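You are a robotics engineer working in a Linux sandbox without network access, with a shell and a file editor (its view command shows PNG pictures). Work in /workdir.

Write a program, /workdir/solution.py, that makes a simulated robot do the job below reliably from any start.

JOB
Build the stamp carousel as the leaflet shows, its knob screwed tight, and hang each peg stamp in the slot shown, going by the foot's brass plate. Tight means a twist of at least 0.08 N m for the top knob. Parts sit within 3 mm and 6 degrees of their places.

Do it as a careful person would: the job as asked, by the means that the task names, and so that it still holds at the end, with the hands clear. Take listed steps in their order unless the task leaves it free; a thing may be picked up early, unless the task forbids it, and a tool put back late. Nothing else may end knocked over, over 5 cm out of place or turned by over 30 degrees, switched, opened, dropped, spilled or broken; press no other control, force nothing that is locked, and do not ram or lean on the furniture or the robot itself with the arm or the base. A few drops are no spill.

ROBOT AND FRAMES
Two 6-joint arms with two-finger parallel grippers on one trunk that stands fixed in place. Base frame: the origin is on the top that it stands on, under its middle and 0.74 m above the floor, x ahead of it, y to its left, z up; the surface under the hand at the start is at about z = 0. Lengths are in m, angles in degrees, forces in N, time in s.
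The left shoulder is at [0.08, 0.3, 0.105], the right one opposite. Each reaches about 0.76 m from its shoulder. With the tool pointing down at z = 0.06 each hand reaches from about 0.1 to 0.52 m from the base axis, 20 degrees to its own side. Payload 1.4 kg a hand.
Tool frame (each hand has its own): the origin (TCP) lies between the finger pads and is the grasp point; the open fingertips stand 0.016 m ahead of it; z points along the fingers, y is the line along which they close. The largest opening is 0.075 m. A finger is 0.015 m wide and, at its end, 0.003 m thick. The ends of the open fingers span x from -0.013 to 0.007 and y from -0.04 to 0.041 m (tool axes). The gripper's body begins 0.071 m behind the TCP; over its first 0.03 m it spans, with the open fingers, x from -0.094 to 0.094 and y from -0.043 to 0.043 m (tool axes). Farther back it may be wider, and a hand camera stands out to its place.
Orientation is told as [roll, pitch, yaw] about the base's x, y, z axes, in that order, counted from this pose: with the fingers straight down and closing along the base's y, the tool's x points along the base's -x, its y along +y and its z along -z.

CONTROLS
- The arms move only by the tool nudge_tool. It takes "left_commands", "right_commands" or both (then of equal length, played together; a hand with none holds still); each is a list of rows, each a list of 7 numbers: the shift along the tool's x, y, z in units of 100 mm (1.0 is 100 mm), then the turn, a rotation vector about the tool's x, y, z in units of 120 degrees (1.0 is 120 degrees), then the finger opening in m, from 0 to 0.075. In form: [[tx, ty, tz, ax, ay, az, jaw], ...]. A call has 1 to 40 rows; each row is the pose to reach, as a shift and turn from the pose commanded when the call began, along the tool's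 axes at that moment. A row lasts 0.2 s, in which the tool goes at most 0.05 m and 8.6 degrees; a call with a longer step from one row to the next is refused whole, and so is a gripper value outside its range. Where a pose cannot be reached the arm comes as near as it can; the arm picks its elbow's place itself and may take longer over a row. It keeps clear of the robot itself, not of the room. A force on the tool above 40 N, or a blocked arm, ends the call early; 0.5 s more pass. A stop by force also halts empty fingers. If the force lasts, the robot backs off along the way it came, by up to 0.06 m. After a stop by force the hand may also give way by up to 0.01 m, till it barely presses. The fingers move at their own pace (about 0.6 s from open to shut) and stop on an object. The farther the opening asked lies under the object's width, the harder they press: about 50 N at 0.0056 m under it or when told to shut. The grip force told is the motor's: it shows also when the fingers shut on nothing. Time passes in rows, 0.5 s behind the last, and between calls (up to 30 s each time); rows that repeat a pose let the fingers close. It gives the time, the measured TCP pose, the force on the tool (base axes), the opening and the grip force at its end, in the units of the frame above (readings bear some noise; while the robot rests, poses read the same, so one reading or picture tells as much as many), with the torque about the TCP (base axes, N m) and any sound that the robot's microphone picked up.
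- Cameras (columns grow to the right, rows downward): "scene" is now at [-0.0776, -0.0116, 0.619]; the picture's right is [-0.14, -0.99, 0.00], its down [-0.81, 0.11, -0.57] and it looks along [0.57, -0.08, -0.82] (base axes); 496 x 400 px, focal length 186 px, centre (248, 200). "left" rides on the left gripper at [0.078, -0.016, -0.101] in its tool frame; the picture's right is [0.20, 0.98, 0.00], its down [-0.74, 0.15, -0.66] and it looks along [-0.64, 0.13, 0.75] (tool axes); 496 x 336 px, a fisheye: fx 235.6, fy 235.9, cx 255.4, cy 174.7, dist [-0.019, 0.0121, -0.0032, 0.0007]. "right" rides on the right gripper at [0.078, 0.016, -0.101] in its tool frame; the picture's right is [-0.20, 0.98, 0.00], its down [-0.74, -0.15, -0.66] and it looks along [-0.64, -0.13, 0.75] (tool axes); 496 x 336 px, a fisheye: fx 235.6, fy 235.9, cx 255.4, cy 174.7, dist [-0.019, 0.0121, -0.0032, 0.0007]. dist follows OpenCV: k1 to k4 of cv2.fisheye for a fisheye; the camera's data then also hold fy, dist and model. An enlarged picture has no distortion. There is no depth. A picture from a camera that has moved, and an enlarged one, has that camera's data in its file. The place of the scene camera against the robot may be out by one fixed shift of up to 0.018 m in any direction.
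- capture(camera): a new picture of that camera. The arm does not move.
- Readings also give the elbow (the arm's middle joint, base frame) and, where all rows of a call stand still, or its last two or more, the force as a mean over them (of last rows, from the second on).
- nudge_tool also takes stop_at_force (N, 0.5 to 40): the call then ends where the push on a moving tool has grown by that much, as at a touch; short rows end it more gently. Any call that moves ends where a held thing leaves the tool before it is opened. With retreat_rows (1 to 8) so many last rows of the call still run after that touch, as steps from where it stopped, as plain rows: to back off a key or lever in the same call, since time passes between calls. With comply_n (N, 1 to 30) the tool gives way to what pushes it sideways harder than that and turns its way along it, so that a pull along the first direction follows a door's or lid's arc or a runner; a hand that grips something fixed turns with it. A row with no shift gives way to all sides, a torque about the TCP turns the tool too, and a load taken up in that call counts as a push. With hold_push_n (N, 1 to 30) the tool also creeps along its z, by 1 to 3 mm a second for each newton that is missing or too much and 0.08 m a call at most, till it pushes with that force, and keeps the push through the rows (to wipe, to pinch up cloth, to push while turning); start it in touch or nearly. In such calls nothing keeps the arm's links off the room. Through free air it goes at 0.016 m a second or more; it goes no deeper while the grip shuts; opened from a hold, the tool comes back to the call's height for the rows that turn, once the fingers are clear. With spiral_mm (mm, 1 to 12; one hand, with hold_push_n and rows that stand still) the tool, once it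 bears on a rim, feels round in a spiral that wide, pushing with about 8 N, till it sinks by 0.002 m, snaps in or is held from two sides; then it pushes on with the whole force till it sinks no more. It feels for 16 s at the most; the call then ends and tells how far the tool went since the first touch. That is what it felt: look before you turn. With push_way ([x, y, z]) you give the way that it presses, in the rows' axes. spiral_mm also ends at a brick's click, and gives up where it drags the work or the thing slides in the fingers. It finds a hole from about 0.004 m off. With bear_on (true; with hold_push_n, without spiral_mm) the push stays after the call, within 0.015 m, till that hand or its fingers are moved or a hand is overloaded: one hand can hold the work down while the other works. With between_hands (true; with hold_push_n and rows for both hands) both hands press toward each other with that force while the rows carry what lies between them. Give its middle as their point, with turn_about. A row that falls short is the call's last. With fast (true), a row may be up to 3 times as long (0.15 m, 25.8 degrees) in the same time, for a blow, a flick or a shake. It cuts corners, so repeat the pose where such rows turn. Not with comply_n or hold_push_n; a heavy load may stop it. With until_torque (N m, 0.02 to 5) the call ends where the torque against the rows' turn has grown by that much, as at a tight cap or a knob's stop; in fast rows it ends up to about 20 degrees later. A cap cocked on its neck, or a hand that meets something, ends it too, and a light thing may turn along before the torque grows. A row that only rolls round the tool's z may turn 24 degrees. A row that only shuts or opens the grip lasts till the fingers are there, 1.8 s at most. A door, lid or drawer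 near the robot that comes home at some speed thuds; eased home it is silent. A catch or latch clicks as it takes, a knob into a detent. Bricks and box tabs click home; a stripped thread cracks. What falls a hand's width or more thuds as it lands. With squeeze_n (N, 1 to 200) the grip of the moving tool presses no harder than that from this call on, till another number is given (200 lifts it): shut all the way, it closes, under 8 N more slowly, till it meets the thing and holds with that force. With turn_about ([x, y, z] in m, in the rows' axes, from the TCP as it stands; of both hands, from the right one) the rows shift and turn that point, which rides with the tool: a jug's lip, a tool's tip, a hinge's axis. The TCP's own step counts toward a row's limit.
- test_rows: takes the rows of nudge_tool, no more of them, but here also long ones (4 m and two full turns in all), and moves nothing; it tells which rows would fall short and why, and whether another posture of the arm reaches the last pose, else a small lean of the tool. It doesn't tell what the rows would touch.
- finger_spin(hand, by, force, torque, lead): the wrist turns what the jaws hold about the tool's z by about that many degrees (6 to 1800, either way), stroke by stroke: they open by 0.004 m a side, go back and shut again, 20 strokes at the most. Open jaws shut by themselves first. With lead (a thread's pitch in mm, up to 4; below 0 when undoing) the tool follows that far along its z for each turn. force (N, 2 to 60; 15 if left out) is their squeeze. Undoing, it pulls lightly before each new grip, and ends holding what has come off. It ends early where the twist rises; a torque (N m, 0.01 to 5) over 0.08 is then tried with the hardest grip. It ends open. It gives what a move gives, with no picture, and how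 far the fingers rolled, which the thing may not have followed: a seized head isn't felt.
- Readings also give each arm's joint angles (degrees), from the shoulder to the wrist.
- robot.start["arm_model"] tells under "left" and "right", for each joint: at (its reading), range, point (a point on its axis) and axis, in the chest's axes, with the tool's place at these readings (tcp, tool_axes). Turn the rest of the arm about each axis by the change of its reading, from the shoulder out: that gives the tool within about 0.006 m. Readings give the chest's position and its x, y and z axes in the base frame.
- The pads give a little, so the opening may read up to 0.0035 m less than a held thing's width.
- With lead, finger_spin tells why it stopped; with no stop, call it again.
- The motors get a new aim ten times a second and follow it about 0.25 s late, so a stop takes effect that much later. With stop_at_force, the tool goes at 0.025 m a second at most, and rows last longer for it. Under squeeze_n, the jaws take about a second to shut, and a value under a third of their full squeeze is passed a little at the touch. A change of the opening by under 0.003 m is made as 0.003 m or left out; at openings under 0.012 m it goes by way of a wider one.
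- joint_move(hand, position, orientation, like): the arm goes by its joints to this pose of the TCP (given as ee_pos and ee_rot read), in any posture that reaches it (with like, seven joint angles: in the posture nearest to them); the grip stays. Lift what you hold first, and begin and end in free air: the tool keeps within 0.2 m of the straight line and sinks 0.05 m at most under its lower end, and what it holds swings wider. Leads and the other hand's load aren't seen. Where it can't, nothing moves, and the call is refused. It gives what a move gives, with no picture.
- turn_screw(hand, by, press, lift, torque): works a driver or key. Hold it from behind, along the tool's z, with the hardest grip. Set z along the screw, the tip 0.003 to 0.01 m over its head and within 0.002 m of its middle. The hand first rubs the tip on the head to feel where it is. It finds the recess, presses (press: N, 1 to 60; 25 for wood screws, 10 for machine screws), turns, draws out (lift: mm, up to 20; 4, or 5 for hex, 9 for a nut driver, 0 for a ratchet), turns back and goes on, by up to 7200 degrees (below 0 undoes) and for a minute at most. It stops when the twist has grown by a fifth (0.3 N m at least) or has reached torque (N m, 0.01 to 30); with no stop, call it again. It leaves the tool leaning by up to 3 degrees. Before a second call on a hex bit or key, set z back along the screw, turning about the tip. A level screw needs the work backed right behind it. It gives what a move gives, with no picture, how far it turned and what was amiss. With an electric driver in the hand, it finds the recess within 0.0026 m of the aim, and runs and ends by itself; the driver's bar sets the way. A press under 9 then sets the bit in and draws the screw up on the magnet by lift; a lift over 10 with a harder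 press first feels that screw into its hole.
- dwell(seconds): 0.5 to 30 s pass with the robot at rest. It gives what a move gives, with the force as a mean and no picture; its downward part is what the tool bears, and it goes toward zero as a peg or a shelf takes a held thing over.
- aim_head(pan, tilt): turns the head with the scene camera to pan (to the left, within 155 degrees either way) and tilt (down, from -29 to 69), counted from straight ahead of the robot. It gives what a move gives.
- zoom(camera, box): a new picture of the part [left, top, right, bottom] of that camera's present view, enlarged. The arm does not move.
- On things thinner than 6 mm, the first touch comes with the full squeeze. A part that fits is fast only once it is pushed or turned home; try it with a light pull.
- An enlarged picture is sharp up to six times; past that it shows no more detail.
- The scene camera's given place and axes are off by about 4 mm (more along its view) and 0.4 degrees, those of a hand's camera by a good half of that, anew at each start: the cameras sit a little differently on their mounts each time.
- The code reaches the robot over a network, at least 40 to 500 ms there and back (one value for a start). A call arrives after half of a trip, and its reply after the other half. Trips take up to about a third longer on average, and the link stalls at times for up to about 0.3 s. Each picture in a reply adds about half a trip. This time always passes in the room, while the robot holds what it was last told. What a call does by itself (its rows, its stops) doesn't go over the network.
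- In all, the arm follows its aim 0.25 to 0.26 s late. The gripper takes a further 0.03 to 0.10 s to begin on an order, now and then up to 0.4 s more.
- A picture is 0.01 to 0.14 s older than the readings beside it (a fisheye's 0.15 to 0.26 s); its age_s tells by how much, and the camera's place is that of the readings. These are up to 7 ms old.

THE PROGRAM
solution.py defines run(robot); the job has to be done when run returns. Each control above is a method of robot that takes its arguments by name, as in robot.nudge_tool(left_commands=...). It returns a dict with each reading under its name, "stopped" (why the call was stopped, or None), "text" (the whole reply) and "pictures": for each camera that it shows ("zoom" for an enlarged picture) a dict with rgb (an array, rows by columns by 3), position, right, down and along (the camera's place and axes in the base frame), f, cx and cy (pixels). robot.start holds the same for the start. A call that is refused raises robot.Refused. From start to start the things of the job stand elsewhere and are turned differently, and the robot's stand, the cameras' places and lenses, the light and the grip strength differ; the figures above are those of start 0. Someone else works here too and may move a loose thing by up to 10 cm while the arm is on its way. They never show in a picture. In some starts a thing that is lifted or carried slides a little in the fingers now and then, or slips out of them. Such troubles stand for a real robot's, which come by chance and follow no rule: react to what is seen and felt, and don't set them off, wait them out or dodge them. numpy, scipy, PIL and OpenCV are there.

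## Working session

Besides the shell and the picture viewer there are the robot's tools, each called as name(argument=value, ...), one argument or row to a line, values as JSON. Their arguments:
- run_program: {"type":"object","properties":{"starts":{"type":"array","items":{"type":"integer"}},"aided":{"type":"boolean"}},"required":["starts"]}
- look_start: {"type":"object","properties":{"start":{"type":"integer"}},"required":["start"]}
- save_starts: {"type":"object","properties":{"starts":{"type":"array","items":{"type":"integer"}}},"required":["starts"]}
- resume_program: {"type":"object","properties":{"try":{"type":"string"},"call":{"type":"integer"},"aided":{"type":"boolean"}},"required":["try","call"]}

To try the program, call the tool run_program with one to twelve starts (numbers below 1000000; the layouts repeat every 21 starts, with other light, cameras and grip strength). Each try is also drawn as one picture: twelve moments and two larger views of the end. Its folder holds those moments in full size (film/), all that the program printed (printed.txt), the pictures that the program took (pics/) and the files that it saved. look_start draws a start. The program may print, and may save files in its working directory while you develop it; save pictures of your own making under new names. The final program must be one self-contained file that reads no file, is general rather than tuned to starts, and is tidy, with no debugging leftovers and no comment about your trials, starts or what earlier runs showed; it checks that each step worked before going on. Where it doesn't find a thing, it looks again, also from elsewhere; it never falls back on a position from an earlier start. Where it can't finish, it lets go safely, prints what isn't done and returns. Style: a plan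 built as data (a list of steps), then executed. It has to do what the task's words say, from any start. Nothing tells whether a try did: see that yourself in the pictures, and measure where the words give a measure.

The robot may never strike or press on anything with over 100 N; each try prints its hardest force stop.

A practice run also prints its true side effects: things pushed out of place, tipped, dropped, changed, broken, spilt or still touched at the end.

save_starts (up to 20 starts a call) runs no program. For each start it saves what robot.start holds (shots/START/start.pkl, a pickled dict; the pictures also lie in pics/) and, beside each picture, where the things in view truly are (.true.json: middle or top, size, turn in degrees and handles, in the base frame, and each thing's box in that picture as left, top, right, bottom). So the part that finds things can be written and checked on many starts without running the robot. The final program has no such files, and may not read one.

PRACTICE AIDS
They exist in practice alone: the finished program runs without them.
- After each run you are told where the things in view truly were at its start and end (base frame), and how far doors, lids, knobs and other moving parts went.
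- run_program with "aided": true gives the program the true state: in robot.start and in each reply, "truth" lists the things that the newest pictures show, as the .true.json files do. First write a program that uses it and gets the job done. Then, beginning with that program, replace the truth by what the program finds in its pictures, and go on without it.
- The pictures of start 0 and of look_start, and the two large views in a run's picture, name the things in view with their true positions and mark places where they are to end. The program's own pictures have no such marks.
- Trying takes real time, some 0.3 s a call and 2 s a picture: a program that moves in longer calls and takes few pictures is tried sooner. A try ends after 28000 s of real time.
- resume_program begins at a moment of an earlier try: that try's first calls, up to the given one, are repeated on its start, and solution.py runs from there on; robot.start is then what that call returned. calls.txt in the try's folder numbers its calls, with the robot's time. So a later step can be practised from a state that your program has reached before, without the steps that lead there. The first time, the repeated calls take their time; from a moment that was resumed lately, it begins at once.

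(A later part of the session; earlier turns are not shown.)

View /workdir/o.png

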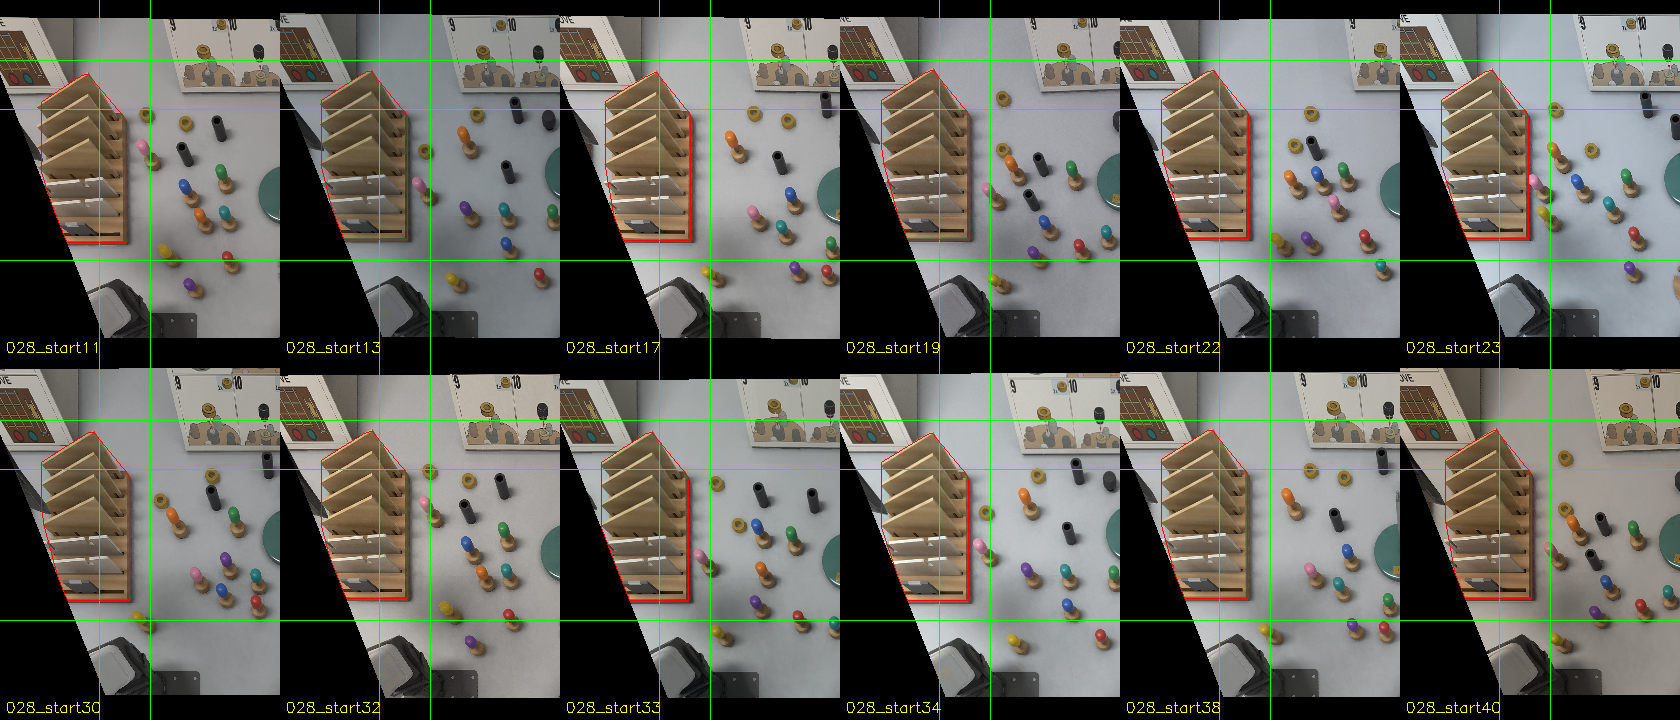

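```bash
cd /workdir && ls && wc -l src/*.py
```

```text
T1.pkl
a.txt
b.txt
build.py
c.txt
cal.pkl
d.txt
dev.py
devlib.py
e1.py
e2.py
e3.py
ed.py
exp1.py
exp10.py
exp11.py
exp12.py
exp13.py
exp14.py
exp2.py
exp3.py
exp4.py
exp5.py
exp6.py
exp7.py
exp8.py
exp9.py
g.py
kin.py
kin0.py
kin_lib.py
lg.sh
lib.py
mont.py
o.png
o1.txt
o2.txt
ov.sh
pics
ready.txt
rows.pkl
runs
sc.pkl
shots
show.py
slips.py
solution.py
src
src_028
src_030
src_old1
src_old2
start0
sup.pkl
t1.py
t10.py
t11.py
t12.py
t13.py
t14.py
t15.py
t16.py
t17.py
t18.py
t19.py
t2.py
t20.py
t21.py
t22.py
t23.py
t24.py
t25.py
t26.py
t27.py
t28.py
t29.py
t3.py
t30.py
t31.py
t32.py
t33.py
t34.py
t35.py
t36.py
t37.py
t38.py
t39.py
t4.py
t40.py
t41.py
t42.py
t43.py
t44.py
t45.py
t46.py
t47.py
t48.py
t49.py
t5.py
t50.py
t51.py
t52.py
t53.py
t54.py
t55.py
t56.py
t57.py
t58.py
t59.py
t6.py
t60.py
t61.py
t62.py
t63.py
t64.py
t65.py
t7.py
t8.py
t9.py
v.png
vlib.py
vlib2.py
   123 src/a_geom.py
   128 src/b_shapes.py
   195 src/c_view.py
    73 src/d_match.py
   197 src/e_belief.py
   141 src/f_arm.py
   231 src/g_world.py
   130 src/h_find.py
   173 src/i_space.py
   277 src/j_grips.py
   128 src/k_moves.py
   132 src/l_look.py
   318 src/m_work.py
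   244 src/n_plan.py
  2490 total
```

```bash
cd /workdir && cat src/a_geom.py src/b_shapes.py src/c_view.py
```

```text
from contextlib import contextmanager
from itertools import product

import cv2
import numpy as np
from scipy.spatial import ConvexHull
from scipy.spatial.distance import cdist
from scipy.spatial.transform import Rotation

MM = 1e-3
DEG = np.pi / 180
UP = np.array([0.0, 0.0, 1.0])


# ---------------------------------------------------------------- geometry

def vec(*values):
    return np.array(values, float)


def norm(v):
    return float(np.linalg.norm(v))


def unit(v):
    return v / max(norm(v), 1e-12)


def skew(v):
    return np.array([[0, -v[2], v[1]], [v[2], 0, -v[0]], [-v[1], v[0], 0]])


def rot(v):
    """Rotation matrix of a rotation vector."""
    return cv2.Rodrigues(np.asarray(v, float))[0]


def rotvec(R):
    return Rotation.from_matrix(R).as_rotvec()


def rot_x(a):
    c, s = np.cos(a), np.sin(a)
    return np.array([[1, 0, 0], [0, c, -s], [0, s, c]])


def rot_y(a):
    c, s = np.cos(a), np.sin(a)
    return np.array([[c, 0, s], [0, 1, 0], [-s, 0, c]])


def rot_z(a):
    c, s = np.cos(a), np.sin(a)
    return np.array([[c, -s, 0], [s, c, 0], [0, 0, 1]])


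def level(angle):
    """Horizontal unit vector at this azimuth."""
    return vec(np.cos(angle), np.sin(angle), 0)


def azimuth(v):
    return float(np.arctan2(v[1], v[0]))


def wrap(angle, period=2 * np.pi):
    return (angle + period / 2) % period - period / 2


def angle_between(a, b):
    return float(np.arctan2(norm(np.cross(a, b)), a @ b))


def turn_onto(a, b):
    """The least rotation that takes direction a to direction b."""
    return rot(unit(np.cross(a, b)) * angle_between(a, b))


def orthonormal(R):
    u, _, vt = np.linalg.svd(R)
    return u @ vt


class Pose:
    """A rigid placement: x -> R x + p."""

    def __init__(self, p=(0, 0, 0), R=None):
        self.p = np.array(p, float)
        self.R = np.eye(3) if R is None else R

    def __matmul__(self, other):
        return Pose(self.R @ other.p + self.p, self.R @ other.R)

    def __call__(self, points):
        return np.asarray(points) @ self.R.T + self.p

    def inverse(self):
        return Pose(-self.R.T @ self.p, self.R.T)

    def shifted(self, by):
        return Pose(self.p + by, self.R)

    def nudged(self, twist):
        """Shifted by twist[:3] and turned about its own origin by twist[3:], in the parent's axes."""
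        return Pose(self.p + twist[:3], rot(twist[3:]) @ self.R)

    def twist_to(self, other):
        return np.r_[other.p - self.p, rotvec(other.R @ self.R.T)]

    @property
    def axis(self):
        return self.R[:, 2]


def table_grid(area, pitch):
    """Rows of points on the table within ((x from, to), (y from, to))."""
    return np.stack(np.meshgrid(*(np.arange(low, high, pitch) for low, high in area), [0.0]), -1)[:, :, 0]


def upright(pose):
    return pose.axis[2] > 0.9


# ---------------------------------------------------------------- shapes of the parts (given in mm)

class Piece:
    """One simple solid of a part: convex ('hull'), a flat cut-out ('plate') or a flat patch ('mark').

    A piece `facing` down shows only from below. Above its `crown` it is a glossy dome, whose outline is hard to see.
    Its true outline strays from the given one by its `roughness`.
    """

    def __init__(self, kind, material, points, thickness=0.0, facing=1, crown=np.inf, roughness=0.16):
        self.kind, self.material, self.facing, self.crown, self.roughness = kind, material, facing, crown * MM, roughness * MM
        self.points = np.array(points, float) * MM
        self.thickness = thickness * MM
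        low, high = self.points.min(0), self.points.max(0)
        self.centre = (low + high) / 2
        self.radius = norm(high - low) / 2
        self.half_height = (high[2] - low[2]) / 2


def circle(radius, z, count=48):
    a = np.arange(count) * 2 * np.pi / count
    return np.c_[radius * np.cos(a), radius * np.sin(a), np.full(count, z)]


def square(side, z):
    return np.array([[x * side / 2, y * side / 2, z] for x, y in ((1, 1), (-1, 1), (-1, -1), (1, -1))])


def turned(material, profile, count=48, **traits):
    return Piece('hull', material, np.vstack([circle(r, z, count) for r, z in profile]), **traits)


def slotted_disc(radius, slots, first, width, inner, mouth, z):
    points = []
    half, edge = width / 2, width / 2 + mouth
    rim = np.sqrt(radius ** 2 - edge ** 2)
    slot = np.array([[rim, -edge, z], [rim - mouth, -half, z], [inner, -half, z],
                     [inner, half, z], [rim - mouth, half, z], [rim, edge, z]])
    side = np.arcsin(edge / radius)
    for k in range(slots):
        a = first + k * 2 * np.pi / slots
        points += list(slot @ rot_z(a).T)
        for b in np.linspace(a + side, a + 2 * np.pi / slots - side, 72 // slots)[1:-1]:
            points.append(radius * level(b) + z * UP)
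    return points


def foot_shape(d):
    return [turned('foot', [(d['R'], d['z0']), (d['R'], d['h'] - d['c']), (d['R'] - d['c2'], d['h'])], 96),
            Piece('mark', 'brass', [[d['x1'], d['w'], d['h']], [d['x0'], d['w'], d['h']], [d['x0'], -d['w'], d['h']], [d['x1'], -d['w'], d['h']]]),
            Piece('hull', 'steel', np.vstack([square(d['s'], d['h']), square(d['s'], d['z1']), square(d['s2'], d['z2'])])),
            turned('steel', [(d['r'], d['z2']), (d['r'], d['z3'] - 1), (d['r'] - 1, d['z3'])], 24)]


def ring_shape(material, d):
    return [turned(material, [(d['r'] - d['c'], 0), (d['r'], d['c']), (d['r'], d['h'] - d['c']), (d['r'] - d['c'], d['h'])]),
            Piece('mark', 'hole', circle(d['b'], d['h'])), Piece('mark', 'hole', circle(d['b'], 0), facing=-1)]


def wheel_shape(slots, first, d):
    return [Piece('plate', 'wood', slotted_disc(d['R'], slots, first, d['w'], d['i'], d['m'], d['t']), d['t']),
            turned('hub', [(d['r'], d['t']), (d['r'], d['h'] - 0.5), (d['r'] - 0.5, d['h'])]),
            Piece('mark', 'hole', square(d['s'], d['h'])), Piece('mark', 'hole', square(d['s'], 0), facing=-1)]


def stamp_shape(colour, d):
    return [turned('wood', [(d['R'], d['z0']), (d['R'], d['z1']), (d['R'] * 0.6, d['z2'])]),
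            turned('wood', [(d['n'], d['z2']), (d['n'], d['z3'])], 24),
            turned(colour, [(d['r'] - 0.7, d['z3']), (d['r'], d['z3'] + 0.9), (d['r'], d['z4']),
                            (0.83 * d['r'], d['z5'] - 1.8), (0.45 * d['r'], d['z5'])], crown=d['z4'] + 2),
            turned('rubber', [(d['R'] - 0.9, 0), (d['R'] - 0.9, d['z0'])], facing=-1)]


def knob_shape(d):
    return [turned('black', [(d['b'], 0), (d['b'], d['z0'])]),
            turned('black', [(d['b'], d['z0']), (d['r'], d['z1']), (d['r'], d['z2']), (d['t'], d['h'])], roughness=0.45),
            Piece('mark', 'hole', circle(d['hole'], 0, 24), facing=-1)]


DIM = dict(
    foot=dict(R=56, h=12, z0=1.5, c=2.0, c2=3.0, x0=29.8, x1=46.2, w=19.3, s=8, z1=131.7, s2=5, z2=135.2, r=2.86, z3=146),
    collar=dict(r=13, h=8, c=0.6, b=6.7), sleeve=dict(r=10.3, h=36, c=0.5, b=6.65),
    lwheel=dict(R=83, w=9.6, i=61.4, m=3.4, t=4, r=11.8, h=18, s=8.6),
    swheel=dict(R=54.5, w=9.6, i=32.9, m=3.4, t=4, r=11.8, h=18, s=8.6),
    lstamp=dict(R=13.88, z0=2.1, z1=13.6, z2=15.5, n=4, z3=33.2, r=9.93, z4=46.5, z5=52.2),
    sstamp=dict(R=10, z0=1.8, z1=9.3, z2=11.2, n=4, z3=27.55, r=8.47, z4=40.6, z5=46.4),
    knob=dict(b=8.7, z0=6.1, r=12.9, z1=8, z2=20.8, t=10, h=24, hole=3.8))
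LARGE = ('red', 'orange', 'yellow', 'green', 'teal', 'blue', 'purple', 'pink')
SMALL = ('white', 'black', 'grey', 'brown')
PART_NAMES = ('foot', 'lwheel', 'swheel') + LARGE + ('brown', 'black', 'grey', 'white', 'collar1', 'collar2', 'sleeve1', 'sleeve2', 'knob')
# Number of slots, angle of the first from the square's side, and the radius at which a stamp hangs.
SLOTS = dict(lwheel=(8, np.pi / 8, 66 * MM), swheel=(4, 0.0, 37.6 * MM))


def shape_of(name, D=DIM):
    if name == 'foot': return foot_shape(D['foot'])
    if name.startswith('collar'): return ring_shape('brass', D['collar'])
    if name.startswith('sleeve'): return ring_shape('black', D['sleeve'])
    if name == 'lwheel': return wheel_shape(8, np.pi / 8, D['lwheel'])
    if name == 'swheel': return wheel_shape(4, 0, D['swheel'])
    if name == 'knob': return knob_shape(D['knob'])
    return stamp_shape(name, D['lstamp' if name in LARGE else 'sstamp'])


def box(x, y, z):
    return Piece('hull', 'robot', [[a, b, c] for a in x for b in y for c in z])


# A finger in the tool's frame: (z, x of its back edge, thickness), and its silhouette in the hand's own camera.
FINGER_SECTIONS = ((16, -7, 2.8), (-12, -31, 7.6), (-36, -55, 17.5), (-54, -94, 27), (-70, -94, 28))
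FINGER_RIM = ((5.9, 22.9, -49.6), (5.9, 14.6, -29.6), (5.9, 7.3, -11.6), (5.9, 5.9, -3.6), (5.9, 4.1, 6.4), (5.9, 2.7, 14.4),
              (3.6, 1.5, 18.2), (-2.4, 0, 15.7), (-9.8, 0.7, 13.4), (-16, 0.7, 6.4), (-24.7, 0.7, -5.6), (-33.9, 0.7, -19.6))


def finger_shape(side):
    rings = [[[x, side * y, z] for x in (back, 7) for y in (0, thick)] for z, back, thick in FINGER_SECTIONS]
    return [Piece('hull', 'robot', a + b) for a, b in zip(rings, rings[1:])]


def rim_shape(side):
    return [Piece('rim', 'finger', np.array(FINGER_RIM) * [1, side, 1])]


def palm_shape(side):
    """The gripper's body, its motor and its camera."""
    return [box((-94, 7), (-43, 43), (-92, -62)), box((-96, -14), (-30, 30), (-200, -92)),
            box((-14, 74), (min(0, -16 * side) - 5, max(0, -16 * side) + 5), (-128, -112)),
            box((72, 104), (-18 * side - 15, -18 * side + 15), (-128, -96))]
# ---------------------------------------------------------------- pictures and outlines

class View:
    """One picture with its lens. `stated` is the camera's pose as the robot reports it."""

    def __init__(self, picture):
        self.rgb = np.asarray(picture['rgb'])
        self.height, self.width = self.rgb.shape[:2]
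        axes = np.array([picture['right'], picture['down'], picture['along']], float).T
        self.stated = Pose(picture['position'], orthonormal(axes))
        self.f = vec(picture['f'], picture.get('fy', picture['f']))
        self.dist = picture['dist'] if picture.get('model') == 'fisheye' else None
        self.centre = vec(picture['cx'], picture['cy']) - 0.5
        x, y = (np.maximum(self.centre, vec(self.width, self.height) - self.centre) + 40) / self.f if self.dist is None else (2.6, 2.6)
        self.planes = np.array([unit(vec(*plane)) for plane in ((1, 0, x), (-1, 0, x), (0, 1, y), (0, -1, y))])

    def project(self, X):
        """Pixels of points given in the camera's frame."""
        X = np.asarray(X)
        if self.dist is None:
            return X[..., :2] / np.maximum(X[..., 2:], 1e-3) * self.f + self.centre
        r = np.maximum(np.hypot(X[..., 0], X[..., 1]), 1e-9)
        t = np.minimum(np.arctan2(r, X[..., 2]), 1.6)
        k, t2 = self.dist, t * t
        bent = t * (1 + t2 * (k[0] + t2 * (k[1] + t2 * (k[2] + t2 * k[3]))))
        return X[..., :2] * (bent / r)[..., None] * self.f + self.centre

    def polygon(self, X):
        """A polygon in the camera's frame as a contour for drawing, in eighths of a pixel."""
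        if self.dist is not None:
            rays = X / np.linalg.norm(X, axis=1, keepdims=True)
            X = (rays[:, None] + np.arange(0, 1, 0.125)[:, None] * (np.roll(rays, -1, 0) - rays)[:, None]).reshape(-1, 3)
        return np.round(self.project(X) * 8).astype(np.int32)

    def shows(self, uv, border=2):
        inside = ((uv[..., 0] > border) & (uv[..., 0] < self.width - 1 - border)
                  & (uv[..., 1] > border) & (uv[..., 1] < self.height - 1 - border))
        if self.dist is not None:
            inside &= np.linalg.norm(uv - self.centre, axis=-1) < 250
        return inside


def sample(image, uv):
    """The image's values at these pixels (any leading shape)."""
    flat = uv.reshape(-1, 2).astype(np.float32)
    count = len(flat)
    flat = np.vstack([flat, np.zeros((-count % 256 or 256, 2), np.float32)]).reshape(-1, 256, 2)
    values = cv2.remap(image, flat, None, cv2.INTER_LINEAR, borderMode=cv2.BORDER_REPLICATE)
    return values.reshape(-1, *image.shape[2:])[:count].reshape(uv.shape[:-1] + image.shape[2:])


def clipped(X, planes):
    """The part of a closed polygon that lies within these planes through the origin."""
    for plane in planes:
        depth = X @ plane
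        if len(X) and depth.min() < 0:
            after = np.roll(depth, -1)
            cuts = (depth < 0) != (after < 0)
            crossing = X + (depth / np.where(cuts, depth - after, 1))[:, None] * (np.roll(X, -1, 0) - X)
            X = np.stack([X, crossing], 1)[np.c_[depth >= 0, cuts]]
    return X


class Outline:
    """A piece as the camera sees it: samples along its silhouette, the area that it covers, and its depth along rays."""

    def __init__(self, piece, in_camera, view):
        self.piece, self.pose, self.valid = piece, in_camera, False
        self.distance = norm(in_camera(piece.centre))
        if (view.planes @ in_camera(piece.centre)).min() < -piece.radius:
            return
        start, end = self.silhouette(in_camera.inverse().p)
        areas = [piece.points - share * piece.thickness * UP for share in (0, 0.5, 1)] if piece.thickness else [start]
        self.faces = [view.polygon(X) for X in (clipped(in_camera(area), view.planes) for area in areas) if len(X) > 2]
        if not self.faces:
            return
        self.low, self.high = np.vstack(self.faces).min(0) / 8, np.vstack(self.faces).max(0) / 8
        self.spread_samples(in_camera(start), in_camera(end), view)
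        if piece.kind == 'plate':
            self.free &= ~self.covers(self.uv + 2.5 * self.normal, view)
        self.valid = True

    def silhouette(self, eye):
        """Starts and ends of the edges that bound the piece, clockwise as seen from the eye."""
        piece = self.piece
        if piece.facing < 0 and eye[2] > piece.centre[2] + 20 * piece.half_height:
            return piece.points[:0], piece.points[:0]
        if piece.kind == 'hull':
            nearest = piece.centre + np.clip(eye[2] - piece.centre[2], -piece.half_height, piece.half_height) * UP
            ahead = (piece.points - eye) @ turn_onto(UP, nearest - eye)
            flat = (ahead[:, :2] / ahead[:, 2:].clip(1e-4)).astype(np.float32)
            start = piece.points[cv2.convexHull(flat, returnPoints=False)[:, 0]]
            return start, np.roll(start, -1, 0)
        start, end = piece.points.copy(), np.roll(piece.points, -1, 0)
        if piece.kind == 'rim':
            return (start[:-1], end[:-1]) if np.cross(start - eye, end - eye).sum(0) @ (piece.centre - eye) > 0 else (end[:-1], start[:-1])
        above = eye[2] > piece.points[0, 2] - piece.thickness / 2
        if piece.kind == 'mark' and piece.facing > 0 and not above:
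            return start[:0], end[:0]
        lower = (np.sum(np.cross(end - start, UP) * (eye - start), 1) > 0) == above
        start[lower, 2] -= piece.thickness
        end[lower, 2] -= piece.thickness
        return (end, start) if above else (start, end)

    def spread_samples(self, start, end, view):
        """Evenly spaced samples on the stretches of these edges that are in view, with their outward normals."""
        d0, d1 = start @ view.planes.T, end @ view.planes.T
        cut = d0 / np.where(d0 == d1, 1e-12, d0 - d1)
        first, last = np.where(d0 < 0, np.where(d1 < 0, 1, cut), 0).max(1), np.where(d1 < 0, np.where(d0 < 0, 0, cut), 1).min(1)
        way = end - start
        a, b = start + first[:, None] * way, start + last[:, None] * way
        length = np.linalg.norm(view.project(b) - view.project(a), axis=1) * (last > first)
        total = np.r_[0, np.cumsum(length)]
        count = int(np.clip(total[-1] / 4, 12, 260 if self.piece.kind == 'plate' else 110))
        at = (np.arange(count) + 0.5) * total[-1] / count
        edge = np.clip(np.searchsorted(total, at) - 1, 0, len(length) - 1)
        share = (at - total[edge]) / np.maximum(length[edge], 1e-9)
        near, far = share * np.linalg.norm(a[edge], axis=1), (1 - share) * np.linalg.norm(b[edge], axis=1)
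        self.X = a[edge] + (near / (near + far))[:, None] * (b - a)[edge]
        self.uv = view.project(self.X)
        tangent = view.project(self.X + 1e-3 * way[edge]) - self.uv
        self.normal = np.c_[tangent[:, 1], -tangent[:, 0]] / np.linalg.norm(tangent, axis=1, keepdims=True).clip(1e-12)
        self.spacing = total[-1] / count
        self.glossy = (self.X - self.pose.p) @ self.pose.axis > self.piece.crown
        self.free = view.shows(self.uv, 4) & (total[-1] > 0)

    def covers(self, uv, view, grow=0):
        """Which of these pixels lie within the outline."""
        hit = np.all((uv >= self.low - grow) & (uv <= self.high + grow), axis=1)
        if hit.any():
            mask = self.mask(view, grow)
            ij = np.clip(np.round(uv[hit]).astype(int), 0, [view.width - 1, view.height - 1])
            hit[hit] = mask[ij[:, 1], ij[:, 0]] > 0
        return hit

    def mask(self, view, grow=0):
        mask = np.zeros((view.height, view.width), np.uint8)
        for face in self.faces:
            cv2.fillPoly(mask, [face], 1, shift=3)
        if grow:
            cv2.polylines(mask, self.faces, True, int(grow > 0), int(2 * abs(grow) + 1), shift=3)
        return mask

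    def encloses(self, X):
        """Which of these points lie within a round piece."""
        offset = self.pose.inverse()(X) - self.piece.centre
        return (np.abs(offset[:, 2]) < self.piece.half_height) & (np.hypot(offset[:, 0], offset[:, 1]) < self.piece.points[:, 0].max())

    def depth(self, rays):
        """How far along these unit rays the piece lies."""
        centre, axis = self.pose(self.piece.centre), self.pose.axis
        slope = rays @ axis
        if self.piece.radius > 0.04 and self.piece.half_height < 0.01:
            return np.clip((centre @ axis) / np.where(np.abs(slope) < 1e-3, 1e-3, slope),
                           self.distance - self.piece.radius, self.distance + self.piece.radius)
        along = (slope * (rays @ centre) - centre @ axis) / np.maximum(1 - slope ** 2, 1e-3)
        return rays @ centre + slope * np.clip(along, -self.piece.half_height, self.piece.half_height)


def outlines(view, camera, bodies):
    """Outlines of bodies {name: (shape, pose)}, each with `free` telling which samples are in sight and against another colour."""
    found = []
    to_camera = camera.inverse()
    for name, (shape, pose) in bodies.items():
        for piece in shape:
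            outline = Outline(piece, to_camera @ pose, view)
            if outline.valid:
                outline.name = name
                found.append(outline)
    uv = np.vstack([o.uv + 1.5 * o.normal for o in found] or [np.zeros((0, 2))])
    X = np.vstack([o.X for o in found] or [np.zeros((0, 3))])
    distance = np.linalg.norm(X, axis=1)
    owner = np.concatenate([np.full(len(o.uv), k) for k, o in enumerate(found)] or [[]])
    body = np.array([o.name for o in found])[owner.astype(int)] if found else owner
    is_mark = np.array([o.piece.kind == 'mark' for o in found], bool)[owner.astype(int)]
    material = np.array([o.piece.material for o in found])[owner.astype(int)] if found else owner
    hidden, nearest_alike, nearest_wheel = np.zeros(len(uv), bool), np.full(len(uv), np.inf), np.full(len(uv), 10.0)
    for k, other in enumerate(found):
        if other.piece.kind in ('mark', 'rim'):
            continue
        robot = other.piece.material == 'robot'
        hit = other.covers(uv, view, grow=int(1 + 0.002 * view.f[0] / other.distance) if robot else 1) & (owner != k)
        if hit.any():
            depth, slack = other.depth(X[hit] / distance[hit, None]), 0.012 * (is_mark[hit] & (body[hit] == other.name))
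            hidden[hit] |= (depth < distance[hit] - slack) | robot | (material[hit] == 'steel') & other.encloses(X[hit])
            nearest_alike[hit] = np.minimum(nearest_alike[hit], np.where(material[hit] == other.piece.material, depth, np.inf))
            if other.piece.kind == 'plate':
                nearest_wheel[hit] = np.minimum(nearest_wheel[hit], depth)
    hidden |= nearest_alike <= nearest_wheel
    for k, outline in enumerate(found):
        if outline.piece.kind != 'rim':
            outline.free &= ~hidden[owner == k]
    return found
```

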